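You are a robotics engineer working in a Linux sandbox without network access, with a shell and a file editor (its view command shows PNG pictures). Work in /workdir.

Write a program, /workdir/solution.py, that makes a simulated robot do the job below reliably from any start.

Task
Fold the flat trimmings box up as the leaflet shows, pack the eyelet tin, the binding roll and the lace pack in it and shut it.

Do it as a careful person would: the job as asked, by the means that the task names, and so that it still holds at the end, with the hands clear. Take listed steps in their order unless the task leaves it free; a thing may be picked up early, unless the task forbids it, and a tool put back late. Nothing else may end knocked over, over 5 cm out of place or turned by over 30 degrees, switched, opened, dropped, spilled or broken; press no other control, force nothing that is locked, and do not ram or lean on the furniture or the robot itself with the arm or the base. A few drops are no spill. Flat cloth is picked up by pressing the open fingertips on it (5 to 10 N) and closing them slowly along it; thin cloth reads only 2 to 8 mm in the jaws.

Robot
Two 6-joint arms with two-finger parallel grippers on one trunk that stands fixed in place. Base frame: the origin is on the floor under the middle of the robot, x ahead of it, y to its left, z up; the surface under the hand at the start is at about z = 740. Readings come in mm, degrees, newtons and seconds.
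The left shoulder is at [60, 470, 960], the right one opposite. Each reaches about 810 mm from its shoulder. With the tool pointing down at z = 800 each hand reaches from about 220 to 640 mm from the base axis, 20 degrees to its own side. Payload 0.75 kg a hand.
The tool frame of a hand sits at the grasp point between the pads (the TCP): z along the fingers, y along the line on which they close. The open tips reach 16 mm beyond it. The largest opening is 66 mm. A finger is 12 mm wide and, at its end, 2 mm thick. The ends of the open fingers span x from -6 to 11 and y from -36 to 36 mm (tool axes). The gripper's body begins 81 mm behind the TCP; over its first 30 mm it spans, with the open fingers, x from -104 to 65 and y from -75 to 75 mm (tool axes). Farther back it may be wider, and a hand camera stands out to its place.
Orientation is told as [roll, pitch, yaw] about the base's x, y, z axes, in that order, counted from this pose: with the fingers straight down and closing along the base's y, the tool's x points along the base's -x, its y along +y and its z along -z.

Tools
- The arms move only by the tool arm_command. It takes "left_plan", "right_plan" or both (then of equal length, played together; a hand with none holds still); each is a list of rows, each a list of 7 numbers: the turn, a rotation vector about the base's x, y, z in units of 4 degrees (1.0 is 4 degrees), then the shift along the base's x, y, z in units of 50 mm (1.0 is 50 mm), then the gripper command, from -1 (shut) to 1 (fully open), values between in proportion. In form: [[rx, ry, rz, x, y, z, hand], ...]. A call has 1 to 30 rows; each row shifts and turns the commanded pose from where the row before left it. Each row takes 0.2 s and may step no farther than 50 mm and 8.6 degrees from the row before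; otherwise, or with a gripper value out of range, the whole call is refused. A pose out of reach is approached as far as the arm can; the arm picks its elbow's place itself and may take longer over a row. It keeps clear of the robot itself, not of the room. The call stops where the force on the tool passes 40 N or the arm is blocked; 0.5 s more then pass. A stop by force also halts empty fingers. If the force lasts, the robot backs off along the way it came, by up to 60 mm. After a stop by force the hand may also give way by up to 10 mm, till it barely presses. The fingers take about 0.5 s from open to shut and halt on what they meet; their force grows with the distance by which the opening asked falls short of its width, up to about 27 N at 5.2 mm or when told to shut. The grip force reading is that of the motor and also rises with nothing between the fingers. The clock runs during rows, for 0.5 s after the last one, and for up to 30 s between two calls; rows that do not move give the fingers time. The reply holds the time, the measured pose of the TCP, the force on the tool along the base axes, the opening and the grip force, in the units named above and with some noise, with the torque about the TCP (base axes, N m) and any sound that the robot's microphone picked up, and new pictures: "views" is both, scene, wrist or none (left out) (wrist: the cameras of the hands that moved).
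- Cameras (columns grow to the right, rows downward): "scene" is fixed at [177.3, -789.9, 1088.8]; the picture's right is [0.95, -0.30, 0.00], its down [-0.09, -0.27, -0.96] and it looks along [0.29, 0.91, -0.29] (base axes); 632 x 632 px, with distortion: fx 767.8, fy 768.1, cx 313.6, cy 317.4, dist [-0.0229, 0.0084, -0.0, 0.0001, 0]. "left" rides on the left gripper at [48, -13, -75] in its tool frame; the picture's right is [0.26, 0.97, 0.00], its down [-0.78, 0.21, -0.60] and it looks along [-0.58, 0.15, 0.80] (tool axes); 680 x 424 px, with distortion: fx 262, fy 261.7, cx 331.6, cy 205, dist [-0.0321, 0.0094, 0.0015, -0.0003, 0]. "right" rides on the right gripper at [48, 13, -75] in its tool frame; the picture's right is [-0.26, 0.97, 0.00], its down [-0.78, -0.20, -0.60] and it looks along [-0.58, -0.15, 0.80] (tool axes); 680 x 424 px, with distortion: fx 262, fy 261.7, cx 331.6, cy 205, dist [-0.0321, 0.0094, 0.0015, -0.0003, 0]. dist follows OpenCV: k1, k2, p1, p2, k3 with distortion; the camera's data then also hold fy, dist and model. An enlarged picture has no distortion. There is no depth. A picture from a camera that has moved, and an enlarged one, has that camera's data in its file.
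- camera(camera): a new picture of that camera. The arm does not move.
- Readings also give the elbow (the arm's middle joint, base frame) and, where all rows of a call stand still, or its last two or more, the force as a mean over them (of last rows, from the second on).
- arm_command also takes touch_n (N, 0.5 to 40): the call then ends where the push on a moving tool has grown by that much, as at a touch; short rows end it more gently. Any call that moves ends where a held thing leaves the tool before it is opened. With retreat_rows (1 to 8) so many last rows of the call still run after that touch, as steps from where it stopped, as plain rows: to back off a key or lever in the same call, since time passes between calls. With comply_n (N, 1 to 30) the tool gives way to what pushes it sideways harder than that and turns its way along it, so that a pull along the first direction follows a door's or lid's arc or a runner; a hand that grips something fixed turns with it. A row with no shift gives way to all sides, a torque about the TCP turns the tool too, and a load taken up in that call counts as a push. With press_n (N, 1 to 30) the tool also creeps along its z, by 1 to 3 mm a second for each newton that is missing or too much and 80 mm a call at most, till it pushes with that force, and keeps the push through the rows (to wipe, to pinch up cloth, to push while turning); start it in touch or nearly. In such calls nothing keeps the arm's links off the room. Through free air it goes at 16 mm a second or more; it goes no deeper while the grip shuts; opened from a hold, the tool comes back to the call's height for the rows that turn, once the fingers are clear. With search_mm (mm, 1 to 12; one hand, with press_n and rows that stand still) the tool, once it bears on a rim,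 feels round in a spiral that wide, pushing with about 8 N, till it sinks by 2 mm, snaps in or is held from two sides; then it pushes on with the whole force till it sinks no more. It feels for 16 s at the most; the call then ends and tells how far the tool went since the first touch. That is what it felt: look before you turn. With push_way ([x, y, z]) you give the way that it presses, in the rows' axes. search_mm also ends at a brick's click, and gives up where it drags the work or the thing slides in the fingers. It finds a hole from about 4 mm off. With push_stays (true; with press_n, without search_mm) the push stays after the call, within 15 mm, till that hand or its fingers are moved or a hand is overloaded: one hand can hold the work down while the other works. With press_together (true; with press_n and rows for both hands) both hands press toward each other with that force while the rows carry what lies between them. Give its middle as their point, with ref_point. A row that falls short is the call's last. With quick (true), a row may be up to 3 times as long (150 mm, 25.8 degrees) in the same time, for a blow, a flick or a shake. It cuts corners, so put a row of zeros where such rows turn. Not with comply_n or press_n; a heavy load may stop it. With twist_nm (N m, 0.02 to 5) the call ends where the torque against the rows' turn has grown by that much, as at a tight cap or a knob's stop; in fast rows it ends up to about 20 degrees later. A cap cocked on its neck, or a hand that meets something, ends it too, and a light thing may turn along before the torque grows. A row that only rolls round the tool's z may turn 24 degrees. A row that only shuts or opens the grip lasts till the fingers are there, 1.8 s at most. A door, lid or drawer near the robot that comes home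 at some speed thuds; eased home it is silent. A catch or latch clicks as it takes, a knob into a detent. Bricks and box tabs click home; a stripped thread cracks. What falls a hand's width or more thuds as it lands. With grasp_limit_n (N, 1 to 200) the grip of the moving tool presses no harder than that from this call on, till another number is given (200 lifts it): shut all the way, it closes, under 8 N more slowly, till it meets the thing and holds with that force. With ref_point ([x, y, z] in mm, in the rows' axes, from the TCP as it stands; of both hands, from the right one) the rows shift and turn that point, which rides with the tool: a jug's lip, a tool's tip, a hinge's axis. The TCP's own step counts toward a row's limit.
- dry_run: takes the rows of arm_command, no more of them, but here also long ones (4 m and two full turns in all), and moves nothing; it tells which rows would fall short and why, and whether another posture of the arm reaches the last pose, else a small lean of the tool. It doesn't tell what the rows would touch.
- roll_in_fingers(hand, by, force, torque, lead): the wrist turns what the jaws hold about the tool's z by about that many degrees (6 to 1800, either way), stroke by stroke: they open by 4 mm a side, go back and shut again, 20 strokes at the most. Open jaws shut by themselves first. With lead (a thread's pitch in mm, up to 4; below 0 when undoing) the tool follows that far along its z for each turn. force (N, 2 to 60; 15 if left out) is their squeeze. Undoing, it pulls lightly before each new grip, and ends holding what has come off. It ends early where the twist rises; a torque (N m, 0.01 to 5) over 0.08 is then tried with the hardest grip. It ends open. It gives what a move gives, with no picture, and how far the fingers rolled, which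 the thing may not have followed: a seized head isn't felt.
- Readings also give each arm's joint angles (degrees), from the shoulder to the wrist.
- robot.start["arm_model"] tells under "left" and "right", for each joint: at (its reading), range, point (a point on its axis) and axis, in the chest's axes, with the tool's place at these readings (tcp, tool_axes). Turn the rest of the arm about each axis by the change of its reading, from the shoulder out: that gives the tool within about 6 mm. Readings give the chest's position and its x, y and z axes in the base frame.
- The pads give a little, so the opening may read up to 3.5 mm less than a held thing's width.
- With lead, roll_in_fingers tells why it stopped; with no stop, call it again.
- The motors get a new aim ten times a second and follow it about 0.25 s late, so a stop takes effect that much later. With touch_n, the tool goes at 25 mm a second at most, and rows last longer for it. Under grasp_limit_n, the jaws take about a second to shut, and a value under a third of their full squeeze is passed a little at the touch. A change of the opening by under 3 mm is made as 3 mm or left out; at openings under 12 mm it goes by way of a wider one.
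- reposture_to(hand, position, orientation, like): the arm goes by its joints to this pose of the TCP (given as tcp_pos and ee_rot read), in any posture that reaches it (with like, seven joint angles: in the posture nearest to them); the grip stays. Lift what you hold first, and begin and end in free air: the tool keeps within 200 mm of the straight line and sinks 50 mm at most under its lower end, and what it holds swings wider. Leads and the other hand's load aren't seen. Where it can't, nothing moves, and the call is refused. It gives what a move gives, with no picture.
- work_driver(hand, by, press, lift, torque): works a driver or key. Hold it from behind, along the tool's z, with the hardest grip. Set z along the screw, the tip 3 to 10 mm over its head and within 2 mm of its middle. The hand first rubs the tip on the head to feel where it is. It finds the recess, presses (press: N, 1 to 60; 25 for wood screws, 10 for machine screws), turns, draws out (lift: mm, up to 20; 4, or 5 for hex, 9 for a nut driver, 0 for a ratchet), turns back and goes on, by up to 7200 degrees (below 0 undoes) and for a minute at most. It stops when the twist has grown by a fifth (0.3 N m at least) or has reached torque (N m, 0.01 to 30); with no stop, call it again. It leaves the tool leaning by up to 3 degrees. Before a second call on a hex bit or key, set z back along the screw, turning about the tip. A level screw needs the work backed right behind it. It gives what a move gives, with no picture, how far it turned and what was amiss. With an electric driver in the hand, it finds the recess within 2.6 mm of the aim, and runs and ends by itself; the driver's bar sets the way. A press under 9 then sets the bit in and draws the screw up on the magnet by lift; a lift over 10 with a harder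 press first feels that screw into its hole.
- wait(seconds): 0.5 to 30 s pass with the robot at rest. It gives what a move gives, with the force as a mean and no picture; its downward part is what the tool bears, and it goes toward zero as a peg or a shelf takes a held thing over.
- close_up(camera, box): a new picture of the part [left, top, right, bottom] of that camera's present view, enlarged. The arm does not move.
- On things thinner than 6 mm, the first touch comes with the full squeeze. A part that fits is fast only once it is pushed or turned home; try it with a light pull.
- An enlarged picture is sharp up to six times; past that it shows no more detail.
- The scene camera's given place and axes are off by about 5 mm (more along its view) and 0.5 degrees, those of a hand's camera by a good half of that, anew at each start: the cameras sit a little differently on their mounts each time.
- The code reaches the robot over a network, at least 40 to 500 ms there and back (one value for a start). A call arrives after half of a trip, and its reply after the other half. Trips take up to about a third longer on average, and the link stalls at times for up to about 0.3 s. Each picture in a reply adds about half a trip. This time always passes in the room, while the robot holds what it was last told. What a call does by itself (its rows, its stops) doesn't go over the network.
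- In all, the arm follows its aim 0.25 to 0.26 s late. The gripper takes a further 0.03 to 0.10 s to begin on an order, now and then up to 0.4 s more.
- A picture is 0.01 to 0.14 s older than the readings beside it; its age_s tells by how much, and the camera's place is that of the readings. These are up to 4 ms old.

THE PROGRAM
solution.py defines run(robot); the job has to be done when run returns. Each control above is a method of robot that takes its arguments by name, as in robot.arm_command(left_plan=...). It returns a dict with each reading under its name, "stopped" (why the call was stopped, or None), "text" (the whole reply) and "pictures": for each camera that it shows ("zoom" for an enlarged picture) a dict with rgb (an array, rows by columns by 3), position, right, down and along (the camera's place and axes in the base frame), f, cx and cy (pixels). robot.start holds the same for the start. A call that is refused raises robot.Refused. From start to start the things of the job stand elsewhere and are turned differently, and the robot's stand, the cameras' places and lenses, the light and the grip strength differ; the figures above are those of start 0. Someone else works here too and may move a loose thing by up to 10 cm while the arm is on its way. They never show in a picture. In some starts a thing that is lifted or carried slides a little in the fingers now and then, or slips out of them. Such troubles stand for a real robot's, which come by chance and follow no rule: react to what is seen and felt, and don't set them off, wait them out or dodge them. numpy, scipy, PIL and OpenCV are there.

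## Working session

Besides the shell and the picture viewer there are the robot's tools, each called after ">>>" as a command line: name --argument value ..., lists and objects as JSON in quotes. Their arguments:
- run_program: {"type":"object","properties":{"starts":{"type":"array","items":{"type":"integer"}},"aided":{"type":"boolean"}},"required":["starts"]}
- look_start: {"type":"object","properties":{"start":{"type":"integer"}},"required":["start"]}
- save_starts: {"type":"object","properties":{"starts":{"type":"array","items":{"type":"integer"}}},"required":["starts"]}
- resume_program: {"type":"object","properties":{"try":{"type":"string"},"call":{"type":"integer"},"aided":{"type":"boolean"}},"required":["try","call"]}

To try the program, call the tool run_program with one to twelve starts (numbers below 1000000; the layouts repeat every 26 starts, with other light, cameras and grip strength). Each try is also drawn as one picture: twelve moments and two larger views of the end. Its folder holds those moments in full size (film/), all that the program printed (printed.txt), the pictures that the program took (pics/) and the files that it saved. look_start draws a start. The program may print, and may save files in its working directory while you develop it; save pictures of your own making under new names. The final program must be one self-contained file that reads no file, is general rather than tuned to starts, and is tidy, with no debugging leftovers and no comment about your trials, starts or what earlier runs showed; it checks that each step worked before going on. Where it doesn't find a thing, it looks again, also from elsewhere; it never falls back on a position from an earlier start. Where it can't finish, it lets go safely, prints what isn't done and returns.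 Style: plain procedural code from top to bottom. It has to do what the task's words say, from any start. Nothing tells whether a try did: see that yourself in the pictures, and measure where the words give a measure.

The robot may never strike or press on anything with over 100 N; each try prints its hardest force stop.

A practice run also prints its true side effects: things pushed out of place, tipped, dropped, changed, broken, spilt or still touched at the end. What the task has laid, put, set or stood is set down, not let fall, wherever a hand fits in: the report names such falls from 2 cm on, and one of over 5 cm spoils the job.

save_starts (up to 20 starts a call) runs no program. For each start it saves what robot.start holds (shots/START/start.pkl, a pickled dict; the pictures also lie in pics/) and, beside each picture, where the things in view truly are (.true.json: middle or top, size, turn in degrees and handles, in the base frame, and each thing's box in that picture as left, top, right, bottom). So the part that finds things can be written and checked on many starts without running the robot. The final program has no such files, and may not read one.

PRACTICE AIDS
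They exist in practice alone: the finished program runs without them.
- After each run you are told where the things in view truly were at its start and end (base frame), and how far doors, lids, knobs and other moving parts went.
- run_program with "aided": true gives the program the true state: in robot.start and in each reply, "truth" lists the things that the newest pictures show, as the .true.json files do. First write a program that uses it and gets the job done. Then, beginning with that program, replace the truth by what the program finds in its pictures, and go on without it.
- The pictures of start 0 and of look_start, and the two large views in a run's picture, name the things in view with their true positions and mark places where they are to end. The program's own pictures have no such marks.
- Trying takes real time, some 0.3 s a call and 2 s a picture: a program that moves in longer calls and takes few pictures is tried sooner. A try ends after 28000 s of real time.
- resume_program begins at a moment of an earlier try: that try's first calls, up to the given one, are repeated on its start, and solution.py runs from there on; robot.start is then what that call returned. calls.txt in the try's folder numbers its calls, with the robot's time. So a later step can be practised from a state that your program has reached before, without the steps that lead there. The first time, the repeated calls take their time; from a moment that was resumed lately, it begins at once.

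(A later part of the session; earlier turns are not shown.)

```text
truly, parts that move: flat trimmings box left front ear turns from 90 (shut) to 0 (open) degrees: -0 at the start, -17.6 to 148.8 on the way, 86.2 at the end; flat trimmings box left side turns from 90 (shut) to 0 (open) degrees: 0 at the start, 0 to 142.2 on the way, 84.5 at the end; flat trimmings box lid flap turns from 90 (shut) to 0 (open) degrees: 0 at the start, 0 to 0.4 on the way, 0.2 at the end; flat trimmings box left back ear turns from 90 (shut) to 0 (open) degrees: 0 at the start, -17.5 to 151.6 on the way, 84.7 at the end; flat trimmings box front wall turns from 90 (shut) to 0 (open) degrees: -0 at the start, -0.2 to 90.9 on the way, 52.2 at the end; flat trimmings box lid turns from 90 (shut) to 0 (open) degrees: 0 at the start, -0.3 to 0.1 on the way, -0.1 at the end; flat trimmings box wall top turns from 90 (shut) to 0 (open) degrees: -0 at the start, -0 to 59.2 on the way, 27.6 at the end; flat trimmings box left lid wing turns from 90 (shut) to 0 (open) degrees: 0 at the start, 0 to 0.4 on the way, 0.3 at the end
Stopped: could not lock the front wall. Not done: the front wall, the lid's flaps, the back wall, packing, shutting.

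start 13: the program ran to its end; ended at 1590 s after 803 calls; force stops 0; side effects: none; picture: runs/094_start13/film.png
truly, at the start (base frame, mm): flat trimmings box middle [369.0, -16.0, 741.0], turned -34.0 degrees; eyelet tin middle [531.0, 287.0, 748.0], turned 35.0 degrees; flat trimmings box inside top [370.0, -14.0, 743.0], turned -34.0 degrees; binding roll middle [290.0, 377.0, 748.0], turned -54.0 degrees; lace pack middle [440.0, -303.0, 748.0], turned 158.0 degrees; flat trimmings box left lid wing middle [383.0, 191.0, 741.0], turned to 0.0 degrees (shut 90.0, open 0.0); flat trimmings box lid flap middle [512.0, 198.0, 741.0], turned to 0.0 degrees (shut 90.0, open 0.0); flat trimmings box front wall middle [318.0, -91.0, 741.0], turned to -0.0 degrees (shut 90.0, open 0.0); flat trimmings box wall top middle [304.0, -112.0, 741.0], turned to -0.0 degrees (shut 90.0, open 0.0); flat trimmings box lid middle [467.0, 131.0, 741.0], turned to 0.0 degrees (shut 90.0, open 0.0); flat trimmings box inner wall middle [291.0, -132.0, 741.0], turned to 0.0 degrees (shut 90.0, open 0.0); flat trimmings box right front ear middle [411.0, -156.0, 741.0], turned to -0.0 degrees (shut 90.0, open 0.0); flat trimmings box right side middle [463.0, -79.0, 741.0], turned to 0.0 degrees (shut 90.0, open 0.0); flat trimmings box left front ear middle [223.0, -30.0, 741.0], turned to -0.0 degrees (shut 90.0, open 0.0); flat trimmings box left back ear middle [325.0, 122.0, 741.0], turned to 0.0 degrees (shut 90.0, open 0.0); flat trimmings box left side middle [275.0, 48.0, 741.0], turned to 0.0 degrees (shut 90.0, open 0.0)
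truly, at the end (base frame, mm): flat trimmings box middle [414.0, -22.0, 741.0], turned 31.0 degrees; flat trimmings box inside top [413.0, -21.0, 743.0], turned 31.0 degrees; binding roll middle [371.0, -14.0, 751.0], turned -24.0 degrees; flat trimmings box right back ear middle [438.0, 69.0, 763.0], turned to 89.5 degrees (shut 90.0, open 0.0); flat trimmings box left front ear middle [393.0, -112.0, 763.0], turned to 89.5 degrees (shut 90.0, open 0.0); flat trimmings box wall top middle [448.0, -79.0, 785.0], turned to 86.7 degrees (shut 90.0, open 0.0); flat trimmings box back wall middle [378.0, 38.0, 763.0], turned to 87.3 degrees (shut 90.0, open 0.0); flat trimmings box front wall middle [450.0, -82.0, 763.0], turned to 89.3 degrees (shut 90.0, open 0.0); flat trimmings box inner wall middle [446.0, -75.0, 764.0], turned to 92.4 degrees (shut 90.0, open 0.0); flat trimmings box lid flap middle [444.0, -72.0, 763.0], turned to 84.8 degrees (shut 90.0, open 0.0); flat trimmings box right lid wing middle [485.0, 26.0, 766.0], turned to 95.2 degrees (shut 90.0, open 0.0); flat trimmings box lid middle [410.0, -16.0, 782.0], turned to 94.8 degrees (shut 90.0, open 0.0); flat trimmings box left side middle [335.0, -69.0, 763.0], turned to 89.5 degrees (shut 90.0, open 0.0); flat trimmings box left lid wing middle [338.0, -62.0, 766.0], turned to 96.3 degrees (shut 90.0, open 0.0); flat trimmings box right side middle [493.0, 25.0, 763.0], turned to 89.5 degrees (shut 90.0, open 0.0); flat trimmings box right front ear middle [503.0, -45.0, 763.0], turned to 89.5 degrees (shut 90.0, open 0.0)
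truly, parts that move: flat trimmings box left lid wing turns from 90 (shut) to 0 (open) degrees: 0 at the start, 0 to 167 on the way, 96.3 at the end; flat trimmings box lid flap turns from 90 (shut) to 0 (open) degrees: 0 at the start, 0 to 115.3 on the way, 84.8 at the end; flat trimmings box front wall turns from 90 (shut) to 0 (open) degrees: -0 at the start, -1 to 91.1 on the way, 89.3 at the end; flat trimmings box wall top turns from 90 (shut) to 0 (open) degrees: -0 at the start, -0 to 98.3 on the way, 86.7 at the end; flat trimmings box lid turns from 90 (shut) to 0 (open) degrees: 0 at the start, -0.3 to 94.8 on the way, 94.8 at the end; flat trimmings box inner wall turns from 90 (shut) to 0 (open) degrees: 0 at the start, -0.2 to 108.6 on the way, 92.4 at the end; flat trimmings box right front ear turns from 90 (shut) to 0 (open) degrees: -0 at the start, -14 to 151.6 on the way, 89.5 at the end; flat trimmings box right side turns from 90 (shut) to 0 (open) degrees: 0 at the start, 0 to 141.1 on the way, 89.5 at the end
pack the eyelet tin: the eyelet tin was missed
The box is folded, packed and shut.

start 14: the program ran to its end; ended at 1105 s after 585 calls; force stops 0; side effects: none; picture: runs/094_start14/film.png
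truly, at the start (base frame, mm): flat trimmings box middle [480.0, -144.0, 741.0], turned 19.0 degrees; eyelet tin middle [595.0, 287.0, 748.0], turned -75.0 degrees; flat trimmings box inside top [479.0, -143.0, 743.0], turned 19.0 degrees; binding roll middle [502.0, 170.0, 748.0], turned -160.0 degrees; lace pack middle [572.0, -345.0, 748.0], turned -153.0 degrees; flat trimmings box lid flap middle [396.0, 99.0, 741.0], turned to 0.0 degrees (shut 90.0, open 0.0); flat trimmings box left lid wing middle [324.0, -9.0, 741.0], turned to 0.0 degrees (shut 90.0, open 0.0); flat trimmings box lid middle [422.0, 22.0, 741.0], turned to 0.0 degrees (shut 90.0, open 0.0); flat trimmings box left side middle [373.0, -181.0, 741.0], turned to 0.0 degrees (shut 90.0, open 0.0); flat trimmings box left back ear middle [344.0, -96.0, 741.0], turned to 0.0 degrees (shut 90.0, open 0.0); flat trimmings box left front ear middle [403.0, -269.0, 741.0], turned to -0.0 degrees (shut 90.0, open 0.0); flat trimmings box right lid wing middle [519.0, 58.0, 741.0], turned to 0.0 degrees (shut 90.0, open 0.0); flat trimmings box back wall middle [450.0, -59.0, 741.0], turned to -0.0 degrees (shut 90.0, open 0.0); flat trimmings box front wall middle [509.0, -230.0, 741.0], turned to -0.0 degrees (shut 90.0, open 0.0); flat trimmings box wall top middle [517.0, -254.0, 741.0], turned to -0.0 degrees (shut 90.0, open 0.0); flat trimmings box right back ear middle [557.0, -22.0, 741.0], turned to 0.0 degrees (shut 90.0, open 0.0)
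truly, at the end (base frame, mm): flat trimmings box middle [401.0, -27.0, 741.0], turned 24.0 degrees; eyelet tin middle [595.0, 287.0, 748.0], turned -75.0 degrees; flat trimmings box inside top [400.0, -26.0, 743.0], turned 24.0 degrees; binding roll middle [477.0, 290.0, 748.0], turned -160.0 degrees; lace pack middle [572.0, -345.0, 748.0], turned -153.0 degrees; flat trimmings box inner wall middle [433.0, -99.0, 793.0], turned to 70.8 degrees (shut 90.0, open 0.0); flat trimmings box wall top middle [440.0, -115.0, 779.0], turned to 27.2 degrees (shut 90.0, open 0.0); flat trimmings box left front ear middle [368.0, -115.0, 765.0], turned to 86.7 degrees (shut 90.0, open 0.0); flat trimmings box left side middle [316.0, -65.0, 763.0], turned to 85.9 degrees (shut 90.0, open 0.0); flat trimmings box front wall middle [435.0, -102.0, 759.0], turned to 52.2 degrees (shut 90.0, open 0.0); flat trimmings box lid flap middle [297.0, 208.0, 742.0], turned to 0.2 degrees (shut 90.0, open 0.0); flat trimmings box right lid wing middle [423.0, 178.0, 742.0], turned to 0.2 degrees (shut 90.0, open 0.0); flat trimmings box left back ear middle [310.0, 8.0, 765.0], turned to 81.4 degrees (shut 90.0, open 0.0); flat trimmings box lid middle [329.0, 134.0, 742.0], turned to -0.1 degrees (shut 90.0, open 0.0); flat trimmings box right side middle [487.0, 11.0, 763.0], turned to 82.4 degrees (shut 90.0, open 0.0); flat trimmings box right back ear middle [437.0, 65.0, 766.0], turned to 82.2 degrees (shut 90.0, open 0.0)
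truly, parts that move: flat trimmings box lid flap turns from 90 (shut) to 0 (open) degrees: 0 at the start, 0 to 0.5 on the way, 0.2 at the end; flat trimmings box left lid wing turns from 90 (shut) to 0 (open) degrees: 0 at the start, 0 to 0.4 on the way, 0.3 at the end; flat trimmings box lid turns from 90 (shut) to 0 (open) degrees: 0 at the start, -0.2 to 0.2 on the way, -0.1 at the end; flat trimmings box left side turns from 90 (shut) to 0 (open) degrees: 0 at the start, 0 to 144.4 on the way, 85.9 at the end; flat trimmings box left back ear turns from 90 (shut) to 0 (open) degrees: 0 at the start, -23.2 to 143.9 on the way, 81.4 at the end; flat trimmings box left front ear turns from 90 (shut) to 0 (open) degrees: -0 at the start, -23.2 to 149.6 on the way, 86.7 at the end; flat trimmings box right lid wing turns from 90 (shut) to 0 (open) degrees: 0 at the start, 0 to 0.4 on the way, 0.2 at the end; flat trimmings box back wall turns from 90 (shut) to 0 (open) degrees: -0 at the start, -0.4 to 0.4 on the way, 0.1 at the end
Stopped: could not lock the front wall. Not done: the front wall, the lid's flaps, the back wall, packing, shutting.
```

```bash
cd /workdir; for s in 0 1 2 3 4 7 8 9 10 12 13 14; do echo "--- $s"; awk '/== lock the front wall/{p=1} /near wing up/{exit} p' runs/094_start$s/log.txt | grep -v "== lock\|doubts" | sed 's/see agree [0-9.]* \[[^]]*\] \[[^]]*\]//; s/ table.* edge//' | cut -c1-110 | head -9; done
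```

```text
--- 0
378 lift right 20 1 1.0 behind 9.5
379 gap -5.2 0.0
384  wt=11 iw=-4/0
393 lift right 20 1 -0.9 behind 10.0
394 gap -1.0 5.1
399  iw=-0
438  fw=91 wt=88/84 iw=92 fs=89 ffe=96/90
--- 1
403 lift left 20 1 0.4 behind 8.7
404 gap -1.2 6.4
409  wt=10 iw=-3/4
448  fw=88 wt=79/83 iw=92/96 ns=88 nfe=85/90 fs=89 ffe=86/90
--- 2
328 lift left 20 1 -1.1 behind 10.4
329 gap -0.0 6.9
334  wt=12
373  fw=89 wt=88 iw=92 nfe=85/90 fs=89 ffe=92
--- 3
326 lift right 20 1 1.8 behind 10.8
327 gap -0.7 7.7
332  wt=10
371  fw=89 wt=62/84 iw=92 nfe=79/90 fs=89 ffe=83/90
--- 4
347 lift left 20 1 0.8 behind 10.5
348 gap -0.7 8.9
353  wt=14/2 iw=0/16
389  fw=46/51 wt=58/6 iw=20/73
428  fw=10 wt=76/4 iw=-6/72 ffe=84
469  fw=-0/13 wt=31/5 iw=2/82
514  fw=-1/13 wt=32/4 iw=3/85
557  fw=-1/13 wt=32/5 iw=3/87
600  fw=-1/13 wt=32/5 iw=3/88
--- 7
349 lift right 20 1 -0.1 behind 10.6
350 gap -1.1 3.6
355  wt=12/6 iw=-1/8
394  fw=89 wt=88/84 iw=92 fs=90 ffe=92
--- 8
424 lift left 20 1 3.1 behind 9.9
425 gap -5.8 0.0
430  wt=10
469  fw=88 wt=88 iw=92 nfe=83/90 fs=89 ffe=92
--- 9
366 lift left 20 1 2.4 behind 12.6
367 gap -5.7 0.1
372  wt=12/4 iw=-0/12 nfe=83/87
417  fw=48/52 wt=46/34 iw=60/71 nfe=80/88
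443  fw=47/52 wt=44/28 iw=56/70 nbe=80/76 nfe=82/88
469  fw=47/52 wt=43/28 iw=56/70 nfe=83/88
495  fw=47/52 wt=43/28 iw=56/70 nfe=81/86
521  fw=48/52 wt=45/28 iw=54/70 nfe=83/88 ffe=84/87
529 STOP stopped in row 2 (left hand): the held thing left the tool; the commanded pose is now the measured on
--- 10
466 lift left 20 1 1.1 behind 9.5
467 gap -1.4 2.3
472  wt=12
511  fw=89 wt=88 iw=92 ns=88 nfe=84/90 fs=89 ffe=92
--- 12
314 lift right 20 1 0.2 behind 10.2
315 gap -1.5 8.3
320  wt=12/3 iw=-1/13
367  fw=51 wt=48/33 iw=58/75
393  wt=46/27 iw=56/75 nfe=81/86 ffe=80/86
419  wt=44/27 iw=55/74 nfe=80/86 ffe=78/86
445  wt=45/27 iw=56/75 nfe=80/86 ffe=79/86
471  wt=45/27 iw=56/75 nfe=82/86 ffe=76/86
497  wt=46/27 iw=56/75 nfe=81/86 ffe=75/86
--- 13
355 lift right 20 1 3.1 behind 8.6
356 gap -5.0 0.1
361  wt=10 iw=-2/2
406  wt=12/8 iw=-2/2
445  fw=89 wt=67/82 iw=92/97 ns=88 nfe=85/90 fs=89 ffe=74/90
--- 14
378 lift right 20 1 0.6 behind 9.5
379 gap -0.9 6.3
384  wt=12/2 iw=-0/13
429  fw=50 wt=46/33 iw=57/72 nfe=83/87
455  wt=44/28 iw=54/71
481  wt=44/28 iw=54/71
507  wt=44/27 iw=54/71
533  wt=44/27 iw=54/71
559  wt=44/28 iw=54/72
```

```bash
cd /workdir; for s in 1 2 10 8 7 0 3 13; do echo "--- $s"; awk '/== shut the lid/{p=1} p' runs/094_start$s/log.txt | grep -v "doubts\|TROUBLE" | sed 's/see agree//; s/the force on the tool passed its limit at//; s/(the readings.*//' | cut -c1-140 | head -8; done; cat runs/094_start2/calls.txt | sed -n '640,672p' | cut -c1-150
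```

```text
--- 1
724 == shut the lid
749  0.75 [431.5 36.9 -209.4] [0.5 0.9 0.6] bw=90 l=68 fl=53 nbe=83/90 fbe=81/90
776  0.73 [429.6 28.7 -208.9] [0.6 -0.3 0.1] bw=62/52 l=39/53 fl=54/27
776 == shut the lid
791 STOP stopped in row 2 (right hand):  40 N 
802  0.82 [434.5 34.9 -208.4] [0.5 -0.1 0.6] bw=59/52 l=43/53 fl=38/27 nwg=84
802 == shut the lid
816 STOP stopped in row 2 (right hand):  40 N 
--- 2
640 == shut the lid
662  0.90 [431.2 38.1 152.2] [0.2 3.1 1.2] bw=91 l=66 nbe=85/90 fbe=82/90
688  0.93 [428.5 31.5 152.7] [-0.5 3.5 0.7] bw=54 l=51 fl=23
688 == shut the lid
699 STOP stopped in row 1 (right hand):  40 N 
710  0.94 [434.4 38.3 154. ] [-0.6 3.3 1. ]
710 == shut the lid
723 STOP stopped in row 2 (right hand):  40 N 
--- 10
803 == shut the lid
825  0.86 [428.9 38.4 -209.9] [2.9 1.4 0.1] bw=92 l=66 ns=92 nbe=104/90 fbe=83/90
852  0.87 [426.6 31.3 -208.7] [3.6 0.3 0.3] bw=54 l=53 fl=20 ns=88
852 == shut the lid
863 STOP stopped in row 1 (right hand):  40 N 
874  0.86 [434.6 39.7 -207.6] [3.6 0.7 0.4] nbe=101/88
874 == shut the lid
887 STOP stopped in row 1 (right hand):  40 N 
--- 8
763 == shut the lid
786  0.88 [435.9 35.4 -209.9] [-0.1 -0.6 0.1] bw=92 l=68 fbe=82/90
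804 STOP stopped in row 1 (left hand):  40 N 
815  0.90 [443.9 35.2 -210. ] [0.9 -0.8 0. ] bw=52 l=46 fl=68
815 == shut the lid
839  0.90 [441. 32.3 -207.7] [-0. -0.7 0.3] bw=92 l=73 fl=58 ns=92 fbe=83/90 fwg=100/95
866  0.80 [442. 32.9 -207.7] [-0. -0.1 0.3] l=100/96 fl=87 fbe=83/89 fwg=99/95
866 flush 2250.9
--- 7
672 == shut the lid
678 STOP stopped in row 15 (left hand):  40 N 
689  0.72 [408.8 -22.7 27.5] [2.8 3.3 0.5]
689 == shut the lid
695 STOP stopped in row 15 (left hand):  41 N 
707  0.73 [408.8 -22.7 27.6] [2.8 3.3 0.6]
707 == shut the lid
713 STOP stopped in row 15 (left hand):  46 N 
--- 0
710 == shut the lid
733  0.90 [419.4 -25.3 31.6] [-0.6 2.7 -0.4] bw=91 l=62 fbe=87
760  0.81 [417.9 -22.5 31.3] [-0.1 3.5 0.3] l=91/95 fl=87 fs=94/90 fbe=85/90
760 flush 2387.2
--- 3
647 == shut the lid
670  0.85 [424.7 -29.1 30.7] [1.7 -0.1 -0.3] bw=90 l=65 nbe=112/90 fs=95/89 fbe=83/90
697  0.73 [422.2 -24.2 29.4] [3.2 0.8 -0.6] l=90/95 fl=87 nwg=78/96 fs=94/90 fbe=84/90
697 flush 2646.7
--- 13
754 == shut the lid
776  0.82 [420.6 -28. 32.3] [3.6 -0. 0.3] bw=91 l=68 fl=52 ns=93/89 nbe=85/90 nwg=93/97 fs=93/89 fbe=112/90
803  0.79 [419. -21.3 31.1] [5. 0.7 0.1] bw=87 l=90/95 fl=87 nwg=77/96 fs=94/90 fbe=112/90
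803 flush 2805.5
640 1291.4 s close_up
641 1298.8 s arm_command
642 1300.0 s arm_command
643 1302.0 s arm_command
644 1305.8 s arm_command
645 1307.5 s arm_command
646 1311.3 s arm_command
647 1312.3 s arm_command
648 1314.5 s arm_command
649 1315.5 s arm_command
650 1317.1 s arm_command
651 1318.0 s arm_command
652 1319.2 s arm_command
653 1320.2 s arm_command
654 1321.4 s arm_command
655 1322.5 s arm_command
656 1323.5 s arm_command
657 1324.5 s arm_command
658 1327.5 s arm_command
659 1334.3 s arm_command
660 1336.5 s arm_command
661 1336.7 s close_up
662 1337.1 s close_up
663 1344.6 s arm_command
664 1349.2 s arm_command
665 1350.8 s arm_command
666 1351.8 s arm_command
667 1352.9 s arm_command
668 1353.9 s arm_command
669 1354.8 s arm_command
670 1356.0 s arm_command
671 1357.0 s arm_command
672 1358.2 s arm_command
```

```bash
cd /workdir/dev; wc -l p*.py; cat build.sh; cat p1_core.py
```

```text
  356 p1_core.py
  204 p2_box.py
  338 p3_vision.py
  161 p4_look.py
  474 p5_fold.py
  182 p6_pack.py
  193 p7_run.py
   67 p9_dev.py
   12 ped.py
 1987 total
#!/bin/bash
# usage: build.sh [final] | build.sh 'python lines appended'
cd /workdir/dev
if [ "$1" = final ]; then
  for f in p1_core p2_box p3_vision p4_look p5_fold p6_pack p7_run; do grep -v '#dev$' $f.py; printf '\n\n'; done | python3 -c "import sys,re; s=sys.stdin.read(); print(re.sub(r'\n{4,}','\n\n\n',s).rstrip())" > ../solution.py
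else
  for f in p1_core p2_box p3_vision p4_look p5_fold p6_pack p7_run p9_dev; do cat $f.py; printf '\n\n'; done > ../solution.py
  printf '%s\n' "$@" >> ../solution.py
fi
python3 -m py_compile ../solution.py && rm -rf ../__pycache__; wc -l ../solution.py
"""Folds the flat trimmings box, packs the tin, the roll and the lace pack in it and shuts it.

Lengths are in mm, angles in degrees, forces in N. The box frame has its origin on the table under the
middle of the floor panel, u across the box (away from the robot), v toward the lid and z up.
"""
import pickle, time, traceback  #dev
import contextlib
from types import SimpleNamespace

import cv2
import numpy as np
from numpy.linalg import norm
from scipy import ndimage
from scipy.spatial.transform import Rotation

S = SimpleNamespace()  # all that is known about the robot and the work


class Trouble(Exception):
    """A step can't go on as planned."""


# ---------------------------------------------------------------- geometry

UP = np.array([0.0, 0.0, 1.0])
ZERO = np.zeros(3)


def sin(a):
    return np.sin(np.radians(a))


def cos(a):
    return np.cos(np.radians(a))


def unit(v):
    return np.asarray(v, float) / norm(v)


def azimuth(d):
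    return np.degrees(np.arctan2(d[1], d[0]))


def wrap(a):
    return (a + 180) % 360 - 180


def turn(x, y, z):
    """Rotation matrix of a rotation vector."""
    return cv2.Rodrigues(np.radians([x, y, z]))[0]


def turn_between(A, B):
    """Rotation vector that takes orientation A to B."""
    return np.degrees(cv2.Rodrigues(B @ A.T)[0][:, 0])


def rx(a):
    return turn(a, 0, 0)


def ry(a):
    return turn(0, a, 0)


def rz(a):
    return turn(0, 0, a)


def swing(e, a):
    """The level direction e raised by the angle a."""
    return cos(a) * e + sin(a) * UP


def keyframe(table, k):
    """Row k of a table, interpolated between whole numbers."""
    return [np.interp(k, range(len(table)), column) for column in zip(*table)]


# ---------------------------------------------------------------- the arms

HANDS = ("left", "right")
SIDE = {"left": 1, "right": -1}
OTHER = {"left": "right", "right": "left"}
DOWNWARD = np.diag([-1.0, 1.0, -1.0])  # tool axes at orientation [0, 0, 0]
FLANGE = np.array([[0, 0, 1.0], [0, 1, 0], [-1, 0, 0]])
TIP = np.array([2.5, 0, 16])  # between the fingertips, in the tool frame
UPPER_ARM = np.array([59.55, 0, 300])
FOREARM, WRIST = 300.0, 199.7
LOWEST = np.array([-170, -100, 0, -175, 8, -174.0])
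HIGHEST = np.array([170, 69, 175, 175, 125, 174.0])
SERVO = np.radians([55, 250, 250, 40, 90, 40.0])  # joint stiffness, N m a degree


def shoulder(h):
    return np.array([60, 470 * SIDE[h], 960.0])


def forward(h, q):
    """TCP and tool axes at the joint angles q."""
    base = rz(q[0])
    fore = base @ ry(q[1] + q[2] - 90)
    R = fore @ rx(q[3]) @ ry(q[4]) @ rx(q[5]) @ FLANGE
    return shoulder(h) + base @ ry(q[1]) @ UPPER_ARM + FOREARM * fore[:, 0] + WRIST * R[:, 2], R


def inverse(h, tcp, R):
    """Joint angles of a TCP pose; out of reach, the shoulder joint comes out past its end."""
    w = tcp - WRIST * R[:, 2] - shoulder(h)
    upper, d = norm(UPPER_ARM), min(norm(w), 605)
    rise = np.degrees(np.arcsin(w[2] / norm(w)))
    at_shoulder = np.degrees(np.arccos((upper**2 + d**2 - FOREARM**2) / (2 * upper * d)))
    at_wrist = np.degrees(np.arccos((FOREARM**2 + d**2 - upper**2) / (2 * FOREARM * d)))
    q2 = azimuth(UPPER_ARM[::2]) - rise - at_shoulder
    M = (rz(azimuth(w)) @ ry(at_wrist - rise)).T @ R @ FLANGE.T
    return np.array([azimuth(w), q2 + (norm(w) - d) * 9, at_wrist - rise + 90 - q2, azimuth([-M[2, 0], M[1, 0]]),
                     np.degrees(np.arccos(np.clip(M[0, 0], -1, 1))), azimuth([M[0, 2], M[0, 1]])])


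def read_joints(h):
    R = Rotation.from_euler("xyz", S.reply[h + "_ee_rot"], degrees=True).as_matrix() @ DOWNWARD
    return inverse(h, np.array(S.reply[h + "_tcp_pos"]), R)


def opening(h):
    return S.reply[h + "_finger_gap"]


def tip_at(h, q):
    """True place of the fingertips and the tool axes when the joints read q."""
    tcp, R = forward(h, q + S.est[h + " joints"])
    return tcp + R @ TIP, R


def joints_for(h, p, R):
    """What the joints read when the fingertips truly are at p."""
    return inverse(h, p - R @ TIP, R) - S.est[h + " joints"]


def pose(h):
    return tip_at(h, read_joints(h))


def finger(h, e):
    """Inner edge of the fingertip on the side of e."""
    p, R = pose(h)
    return p + R[:, 1] * np.sign(R[:, 1] @ e) * opening(h) / 2


def between(c, R, e, gap):
    """Where the middle of the tips is when the fingertip on the side of e is at c."""
    return c - R[:, 1] * np.sign(R[:, 1] @ e) * gap / 2


def statics(h, q):
    """Lever arms of a force at the tip, and how far weight and friction leave each joint off its command."""
    base = rz(q[0])
    fore = base @ ry(q[1] + q[2] - 90)
    tcp, R = forward(h, q)
    top = shoulder(h)
    elbow = top + base @ ry(q[1]) @ UPPER_ARM
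    wrist = elbow + FOREARM * fore[:, 0]
    axes = np.array([UP, base[:, 1], base[:, 1], fore[:, 0], (fore @ rx(q[3]))[:, 1], R[:, 2]])
    points = np.array([top + base @ ry(q[1]) @ [20, 0, 210], elbow + 170 * fore[:, 0],
                       wrist + R @ [-10, 0, 80], tcp + R @ TIP])
    levers = np.cross(axes, points[:, None] - np.array([top, top, elbow, wrist, wrist, wrist])) / 1000
    weight = -9.81 * (levers[:3, :, 2] * [[0, 0.8, 0, 0, 0, 0], [0, 0.6, 0.6, 0, 0, 0], [1] * 6]).sum(0)
    sag = weight * [0, 0.125, 0.125, 0.6, 0.45, 1.0]
    return levers[3], sag, np.array([0.1, 0.15 + 0.083 * abs(weight[1]), 0.43, 0.17, 0.2, 0.15])


def softness(h):
    """How far the tip gives for each newton, as a matrix."""
    levers = statics(h, read_joints(h))[0]
    return 1000 * levers.T @ np.diag(np.radians(1 / SERVO)) @ levers


def grip(e, lean, t, along=0, flip=1):
    """Tool axes that close along e, the body leaning toward e by lean and toward t by along.

    The camera is on the side of t unless flip is -1."""
    z = -(cos(along) * swing(e, 90 - lean) + sin(along) * t)
    y = swing(e, -lean)
    y = y * np.sign(np.cross(y, z) @ t) * flip
    return np.array([np.cross(y, z), y, z]).T


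def reaching(h, p, roll=0):
    """Tool axes that point down at p, leaning toward the shoulder as far as the reach asks for."""
    d = p - shoulder(h)
    return rz(azimuth(d)) @ ry(-np.clip((norm(d[:2]) - 430) / 6.5, 0, 45)) @ rz(roll) @ DOWNWARD


def corner_rise(R):
    """How far the lowest corner of a shut fingertip lies under the middle of its end."""
    return 6 * abs(R[2, 0]) + 2 * abs(R[2, 1])


# ---------------------------------------------------------------- moving

def call(name, **arguments):
    S.calls += 1  #dev
    try:
        reply = getattr(S.robot, name)(**arguments)
    except S.robot.Refused as refusal:
        S.calls -= 1  #dev
        raise Trouble(f"{name} was refused: {refusal}")
    if "left_tcp_pos" in reply:
        S.reply = reply
    S.clicks += sum(line.count("click") for line in reply["text"].split("\n") if "heard" in line)
    took(reply)  #dev
    return reply


def command_joints(h, q):
    """Brings the hand to a commanded pose that is known exactly."""
    tcp, R = forward(h, q)
    tcp, angles = np.round(tcp), np.round(Rotation.from_matrix(R @ DOWNWARD).as_euler("xyz", degrees=True))
    S.command[h] = inverse(h, tcp, Rotation.from_euler("xyz", angles, degrees=True).as_matrix() @ DOWNWARD)
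    as_read = S.command[h] * [-SIDE[h], 1, 1, -SIDE[h], 1, -SIDE[h]]  # the left arm counts its turning joints the other way
    call("reposture_to", hand=h, position=list(tcp), orientation=list(angles), like=list(np.insert(as_read, 2, 0)))
    S.goal[h], S.bias[h] = [*pose(h), ZERO], np.zeros(6)
    S.lost.discard(h)


def go(paths, step=25, swivel=6, **options):
    """Moves hands together along paths of (tip, axes, opening, force); what is left out or None stays.

    The joints are soft, so each command lies beyond its aim by their sag, friction and load."""
    rows, q, lag = {h: [] for h in paths}, {}, {}
    for h in paths:
        q[h] = read_joints(h)
        levers, sag, play = statics(h, q[h])
        lag[h] = np.clip((S.command[h] - S.bias[h] + sag - q[h] - levers @ S.goal[h][2] / SERVO) / play, -1, 1)
    command, goal, gap = dict(S.command), dict(S.goal), dict(S.gap)
    for points in zip(*paths.values()):
        start = dict(goal)
        for h, point in zip(paths, points):
            given = (*point, None, None, None, None)
            p, R, gap[h], force = [old if new is None else new for old, new in zip((*goal[h][:2], gap[h], goal[h][2]), given)]
            goal[h] = [p, R, force]
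        turns = {h: turn_between(start[h][1], goal[h][1]) for h in paths}
        count = max(1, *[int(np.ceil(max(norm(goal[h][0] - start[h][0]) / step, norm(turns[h]) / swivel,
                                         norm(goal[h][2] - start[h][2]) / 6))) for h in paths])
        for k in range(1, count + 1):
            shift = {}
            for h in paths:
                (p0, R0, f0), (p1, _, f1), t = start[h], goal[h], k / count
                aim, force = joints_for(h, p0 + (p1 - p0) * t, turn(*turns[h] * t) @ R0), f0 + (f1 - f0) * t
                if force[2] < -3.5:
                    before = joints_for(h, p0 + (p1 - p0) * (k - 1) / count, turn(*turns[h] * (k - 1) / count) @ R0)
                    lag[h] = np.clip((aim - before) / 0.12, -1, 1)
                else:
                    lag[h] = np.clip(lag[h] + (aim - q[h]) / 0.12, -1, 1)
                levers, sag, play = statics(h, aim)
                new = aim - sag + play * lag[h] + levers @ force / SERVO + S.bias[h]
                foresee(h, aim, lag[h], force)  #dev
                if (new < LOWEST).any() or (new > HIGHEST).any() or abs(new - command[h]).max() > 90:
                    note("unreachable", new, command[h], [f.name for f in traceback.extract_stack()[-5:-1]])  #dev
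                    raise Trouble(f"the {h} hand can't reach that")
                (a, Ra), (b, Rb) = forward(h, command[h]), forward(h, new)
                shift[h] = np.r_[turn_between(Ra, Rb) / 4, (b - a) / 50]
                q[h], command[h] = aim, new
            parts = max(int(max(norm(d[:3]) / 2.1, norm(d[3:]) / 0.98)) + 1 for d in shift.values())
            for h in paths:
                rows[h] += [[*map(float, shift[h] / parts), float(np.clip(gap[h] / 33 - 1, -1, 1))]] * parts
    S.command, S.goal, S.gap = command, goal, gap
    for i in range(0, len(rows[h]), 30):
        reply = call("arm_command", views="none", **{h + "_plan": rows[h][i:i + 30] for h in paths}, **options)
        short = [f"{key}: {reply[key]}" for key in reply if "out of reach" in key]
        if reply["stopped"] or short:
            for h in HANDS if reply["stopped"] else paths:
                q = read_joints(h)
                S.command[h], S.goal[h], S.bias[h] = q - statics(h, q)[1], [*pose(h), ZERO], np.zeros(6)
                S.lost.add(h)
            note("STOP", reply["stopped"], short)  #dev
            if S.held or "held thing" not in (reply["stopped"] or ""):
                raise Trouble(reply["stopped"] or short[0])
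            go({h: [(*goal[h][:2], None, goal[h][2])] for h in HANDS}, step, swivel, **options)  # card has only slid off a finger
            break
    save()  #dev


def move(h, *path, **options):
    go({h: path}, **options)


def pushing(force):
    """A point of a path that changes only the force."""
    return None, None, None, force


def fingers(gap):
    """A point of a path that changes only the opening."""
    return None, None, gap


STAY = ()


def correct(h):
    """Takes most of the hand's present miss into its next commands."""
    S.bias[h] = S.bias[h] + 0.6 * (joints_for(h, *S.goal[h][:2]) - read_joints(h))


def settle(h, rounds=2):
    for _ in range(rounds):
        if norm(S.goal[h][0] - pose(h)[0]) < 1.2:
            break
        correct(h)
        move(h, STAY)


def glide(h, p):
    """Creeps to p through free air, correcting the miss on the way."""
    start = S.goal[h][0]
    count = int(norm(p - start) / 6) + 1
    for k in range(1, count + 1):
        correct(h)
        move(h, (start + (p - start) * k / count,), step=3)


def follow(h, path, most=6):
    """Leads the tip along a path of (tip, axes, opening, force), pushing harder where it lags in the given plane."""
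    extra, plane = ZERO, np.array([way(0, 1), UP])
    for p, R, gap, force in path:
        move(h, (p, R, gap, force + extra), step=5, swivel=4)
        extra = extra + 0.7 * plane.T @ np.linalg.solve(plane @ softness(h) @ plane.T, plane @ (p - pose(h)[0]))
        extra = extra * min(1, most / norm(extra))
        trace(h, extra)  #dev


def crank(h, place, angles, push=1.0, growth=0.02, most=9):
    """Swings a panel through the angles; place(angle) gives the tip, the tool axes and the way of pushing."""
    last = angles[0]
    for angle in angles:
        p, R, n = place(angle)
        push, last = push + growth * (angle - last), angle
        for _ in range(3):
            move(h, (p, R, None, push * n), step=5)
            miss = p - pose(h)[0]
            lag = miss @ n
            if norm(miss - lag * n) > 22:
                raise Trouble("the finger has been pushed aside")
            push = np.clip(push + 0.7 * lag / (n @ softness(h) @ n), 0, most)
            trace(h, angle, push)  #dev
            if lag < 7:
                break
        else:
            if angle < angles[-1] - 30:
                raise Trouble("the panel doesn't give way")
            break
    return push
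```

```bash
cd /workdir/dev; cat p2_box.py
```

```text
# ---------------------------------------------------------------- the box

TABLE = 740.0
CARD = 2.9
NEAR, FAR = -1, 1
WHICH = {NEAR: "near ", FAR: "far "}


def cut_blank():
    """Each panel's parent, the middle of its hinge, its outward direction and its outline on the flat blank."""
    def both(*half):
        return [*half, *[(-u, v) for u, v in reversed(half)]]

    panels = {
        "floor": (None, (0, 0), (0, 1), both((91.5, -69), (91.5, 69))),
        "front wall": ("floor", (0, -69), (0, -1), both((91.7, -112.1), (91.7, -69))),
        "wall top": ("front wall", (0, -112.1), (0, -1), both((88.3, -118.8), (88.5, -112.1))),
        "inner wall": ("wall top", (0, -118.8), (0, -1), both((85.3, -160), (88, -118.8))),
        "back wall": ("floor", (0, 69), (0, 1), both((91.7, 69), (91.7, 112.1))),
        "lid": ("back wall", (0, 112.1), (0, 1), both((87, 112.1), (87, 240.2))),
        "flap": ("lid", (0, 240.2), (0, 1), both((81.8, 240.2), (70.2, 274.8))),
    }
    for s, which in WHICH.items():
        for name, parent, hinge, out, outline in (
            ("side", which + "side", (91.5, 0), (1, 0), [(91.5, -65.7), (134.7, -65.7), (134.7, 65.7), (91.5, 65.7)]),
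            ("back ear", which + "side", (113, 65.7), (0, 1),
             [(95, 65.7), (132.6, 65.7), (132.6, 95.6), (122.6, 114.8), (95, 114.8)]),
            ("front ear", which + "side", (113, -65.7), (0, -1),
             [(94.8, -122), (122.5, -122), (132.5, -103.2), (132.5, -65.7), (94.8, -65.7)]),
            ("wing", "lid", (87, 180), (1, 0),
             [(87, 118), (95.3, 119.1), (106.1, 129.5), (115.9, 143.5), (122.2, 158.4), (122.2, 219.4), (87, 232.7)]),
        ):
            mirrored = [(s * u, v) for u, v in outline][::s]
            panels[which + name] = ("floor" if name == "side" else parent, (s * hinge[0], hinge[1]), (s * out[0], out[1]), mirrored)
    return {name: SimpleNamespace(parent=parent, hinge=np.array([*hinge, CARD / 2]), out=np.array([*out, 0.0]),
                                  outline=np.array(outline, float),
                                  width=((np.array(outline) - hinge) @ out).max())
            for name, (parent, hinge, out, outline) in panels.items()}


PANELS = cut_blank()
FOLDS = [name for name in PANELS if name != "floor"]


def box_axes(box):
    """The box frame; it is mirrored when the lid lies to the right, so that both cases are worked alike."""
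    return rz(box[2]) @ np.diag([S.mirror, 1, 1])


def way(u, v, z=0):
    return box_axes(S.est["box"]) @ [u, v, z]


def at(u, v, z=0):
    return np.array([*S.est["box"][:2], TABLE]) + way(u, v, z)


def in_box(p):
    return (p - at(0, 0)) @ box_axes(S.est["box"])


def angle(name):
    return S.est[name][0]


def frames(est):
    """For each panel the rotation and shift that take a point of the flat blank to its place in the room."""
    placed = {"floor": (box_axes(est["box"]), np.array([*est["box"][:2], TABLE]))}
    for name in FOLDS:
        panel = PANELS[name]
        (R, t), fold = placed[panel.parent], turn(*est[name][0] * np.array([panel.out[1], -panel.out[0], 0]))
        placed[name] = R @ fold, t + R @ (panel.hinge - fold @ panel.hinge)
    return placed


def cover(step):
    """Points spread over the faces and rims of each panel."""
    points = {}
    for name, panel in PANELS.items():
        outline = panel.outline.astype(np.float32)
        low, high = outline.min(0), outline.max(0)
        grid = [(u, v) for u in np.arange(low[0] + step / 2, high[0], step) for v in np.arange(low[1] + step / 2, high[1], step)
                if cv2.pointPolygonTest(outline, (float(u), float(v)), False) > 0]
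        for a, b in zip(outline, np.roll(outline, -1, 0)):
            grid += list(np.linspace(a, b, int(norm(b - a) / step) + 2)[:-1])
        points[name] = np.c_[grid, np.full(len(grid), CARD / 2)]
    return points


COVER = cover(18)


def box_points():
    return np.concatenate([COVER[name] @ R.T + t for name, (R, t) in frames(S.est).items()])


# ---------------------------------------------------------------- keeping clear

TRUNK = 183, 836  # x of its front and z of its top
FINGER_BALLS = np.array([(2.5, 2, 12, 5), (0, 7, -10, 11), (-4, 12, -35, 17), (-6, 15, -62, 20)])
BODY_BALLS = np.array([(0, y, -95, 23) for y in (-56, -28, 0, 28, 56)] + [
    (-80, 0, -112, 31), (-40, 0, -128, 18), (0, 0, -135, 34), (0, 0, -170, 32), (0, 0, -200, 30)])


def balls(h, p, R, gap):
    """Spheres (x, y, z, radius) that hold the hand and forearm; the first eight are the fingers."""
    opened = FINGER_BALLS + [0, gap / 2, 0, 0]
    hand = np.r_[opened, opened * [1, -1, 1, 1], BODY_BALLS, [(50, -13 * SIDE[h], -80, 20)]]
    hand[:, :3] = (hand[:, :3] - TIP) @ R.T + p
    q = joints_for(h, p, R)
    elbow, wrist = shoulder(h) + rz(q[0]) @ ry(min(q[1], 90)) @ UPPER_ARM, hand[-2, :3]
    return np.r_[hand, [np.r_[wrist + (elbow - wrist) * t, 28] for t in (0.15, 0.3, 0.5, 0.7)]]


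def apart(A, B):
    """Least distance between spheres A and the spheres or points B."""
    return (norm(A[:, None, :3] - B[:, :3], axis=2) - A[:, 3:] - (B[:, 3] if B.shape[1] > 3 else 0)).min()


NOBODY = np.zeros((1, 4))


def other_balls(h):
    return balls(OTHER[h], *S.goal[OTHER[h]][:2], S.gap[OTHER[h]])


def room(h, p, R, gap=0, other=None):
    """How comfortably a pose lies within the joints' ranges and clear of the other hand, the table and the trunk.

    The elbow is to stay well bent: on a stretched arm the joints' friction reads as a force that stops the hand."""
    q, mine = joints_for(h, p, R), balls(h, p, R, gap)
    if other is None and OTHER[h] not in S.idle:
        other = other_balls(h)
    x, _, z = (mine[8:, :3] - mine[8:, 3:]).T
    return min(65 - q[1], (q[2] - 48) / 4, q[4] - 17, 120 - q[4], 166 - abs(q[5]), 166 - abs(q[3]), z.min() - TABLE - 20,
               np.maximum(x - TRUNK[0], z - TRUNK[1]).min(), 99 if other is None else (apart(mine, other) - 8) / 2)


def room_along(h, poses, other=None):
    """The least room at a row of poses, between which the wrist must not have to unwind."""
    rolls = [joints_for(h, *pose[:2])[5] for pose in poses]
    return min(150 - abs(np.diff(rolls)).max(), *[room(h, *pose, other=other) for pose in poses])


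def choose(options, score, enough=4, purpose=None):
    """The first of the options that scores enough, or else the best; a way already tried for the purpose counts less."""
    best, tried = None, S.tried.setdefault(purpose, []) if purpose else []
    for option in options:
        value = min(score(*option), enough) - 1.5 * tried.count(option[0])
        if best is None or value > best[0]:
            best = value, option
        if value >= enough:
            break
    note("choose", best[1], round(best[0], 1)) if best[0] < enough else None  #dev
    tried.append(best[1][0])
    return best[1]


def home(h):
    return np.array([380, 330 * SIDE[h], 950.0])


def travel(h, p, R, gap=None, height=830):
    """Goes up, over by the joints and down to p, clear of the other hand and the box."""
    def raised(p, R, z):
        p = np.r_[p[:2], max(p[2], z)]
        while (q := joints_for(h, p, R))[1] > 64 or q[2] < 58:
            p = p + 6 * unit(shoulder(h) - p + R[:, 2] * WRIST)
        return p

    S.idle.discard(h)
    if OTHER[h] in S.idle and min(apart(balls(h, x, R, 66), other_balls(h)) for x in (p, raised(p, R, height))) < 60:
        travel(OTHER[h], home(OTHER[h]), reaching(OTHER[h], home(OTHER[h])), height=930)
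        S.idle.add(OTHER[h])
    if h in S.lost:
        p0, R0 = pose(h)
        move(h, (raised(p0, R0, height), R0, None, ZERO), step=15)
        command_joints(h, joints_for(h, S.goal[h][0] + 10 * UP, R0))
    p0, R0, _ = S.goal[h]
    S.bias[h] = np.zeros(6)
    gap = S.gap[h] if gap is None else gap
    other, box, best = other_balls(h), box_points(), None
    at_home = joints_for(h, home(h), DOWNWARD)
    for back, lift in [(0, 0), (0.1, 0), (0, 40), (0.2, 0), (0.2, 50), (0.4, 0), (0, 90), (0.4, 90), (0.7, 0), (0.7, 110), (1, 110)]:
        ends = [joints_for(h, raised(x, X, height + lift), X) for x, X in ((p0, R0), (p, R))]
        stops = [ends[0], *[q + back * (at_home - q) * [1, 1, 1, 0, 0, 0] for q in ends], ends[1]]
        path = [tip_at(h, ends[0])]
        for a, b in zip(stops, stops[1:]):
            path += [tip_at(h, q) for q in np.linspace(a, b, int(np.ceil(abs(b - a).max() / 10)) + 1)[1:]]
        spheres = [balls(h, *x, max(gap, S.gap[h])) for x in path]
        free = [apart(x, other) for x in spheres]
        score = min(min(free) - min(25, free[0] - 2, free[-1] - 2), min(apart(x, box) for x in spheres) - 15,
                    min(x[0][2] for x in path) - height + 15)
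        if best is None or score > best[0]:
            best = score, path, min(free)
        if score >= 0:
            break
    score, path, free = best
    note("travel", h, round(score), round(free)) if score < 0 else None  #dev
    if min(free, apart(balls(h, p, R, gap), other)) < 0:
        raise Trouble("the hands would meet")
    move(h, (*path[0], None, ZERO), *[(*x, gap) for x in path[1:]], (p, R, gap), STAY, STAY, step=35, swivel=8)
```

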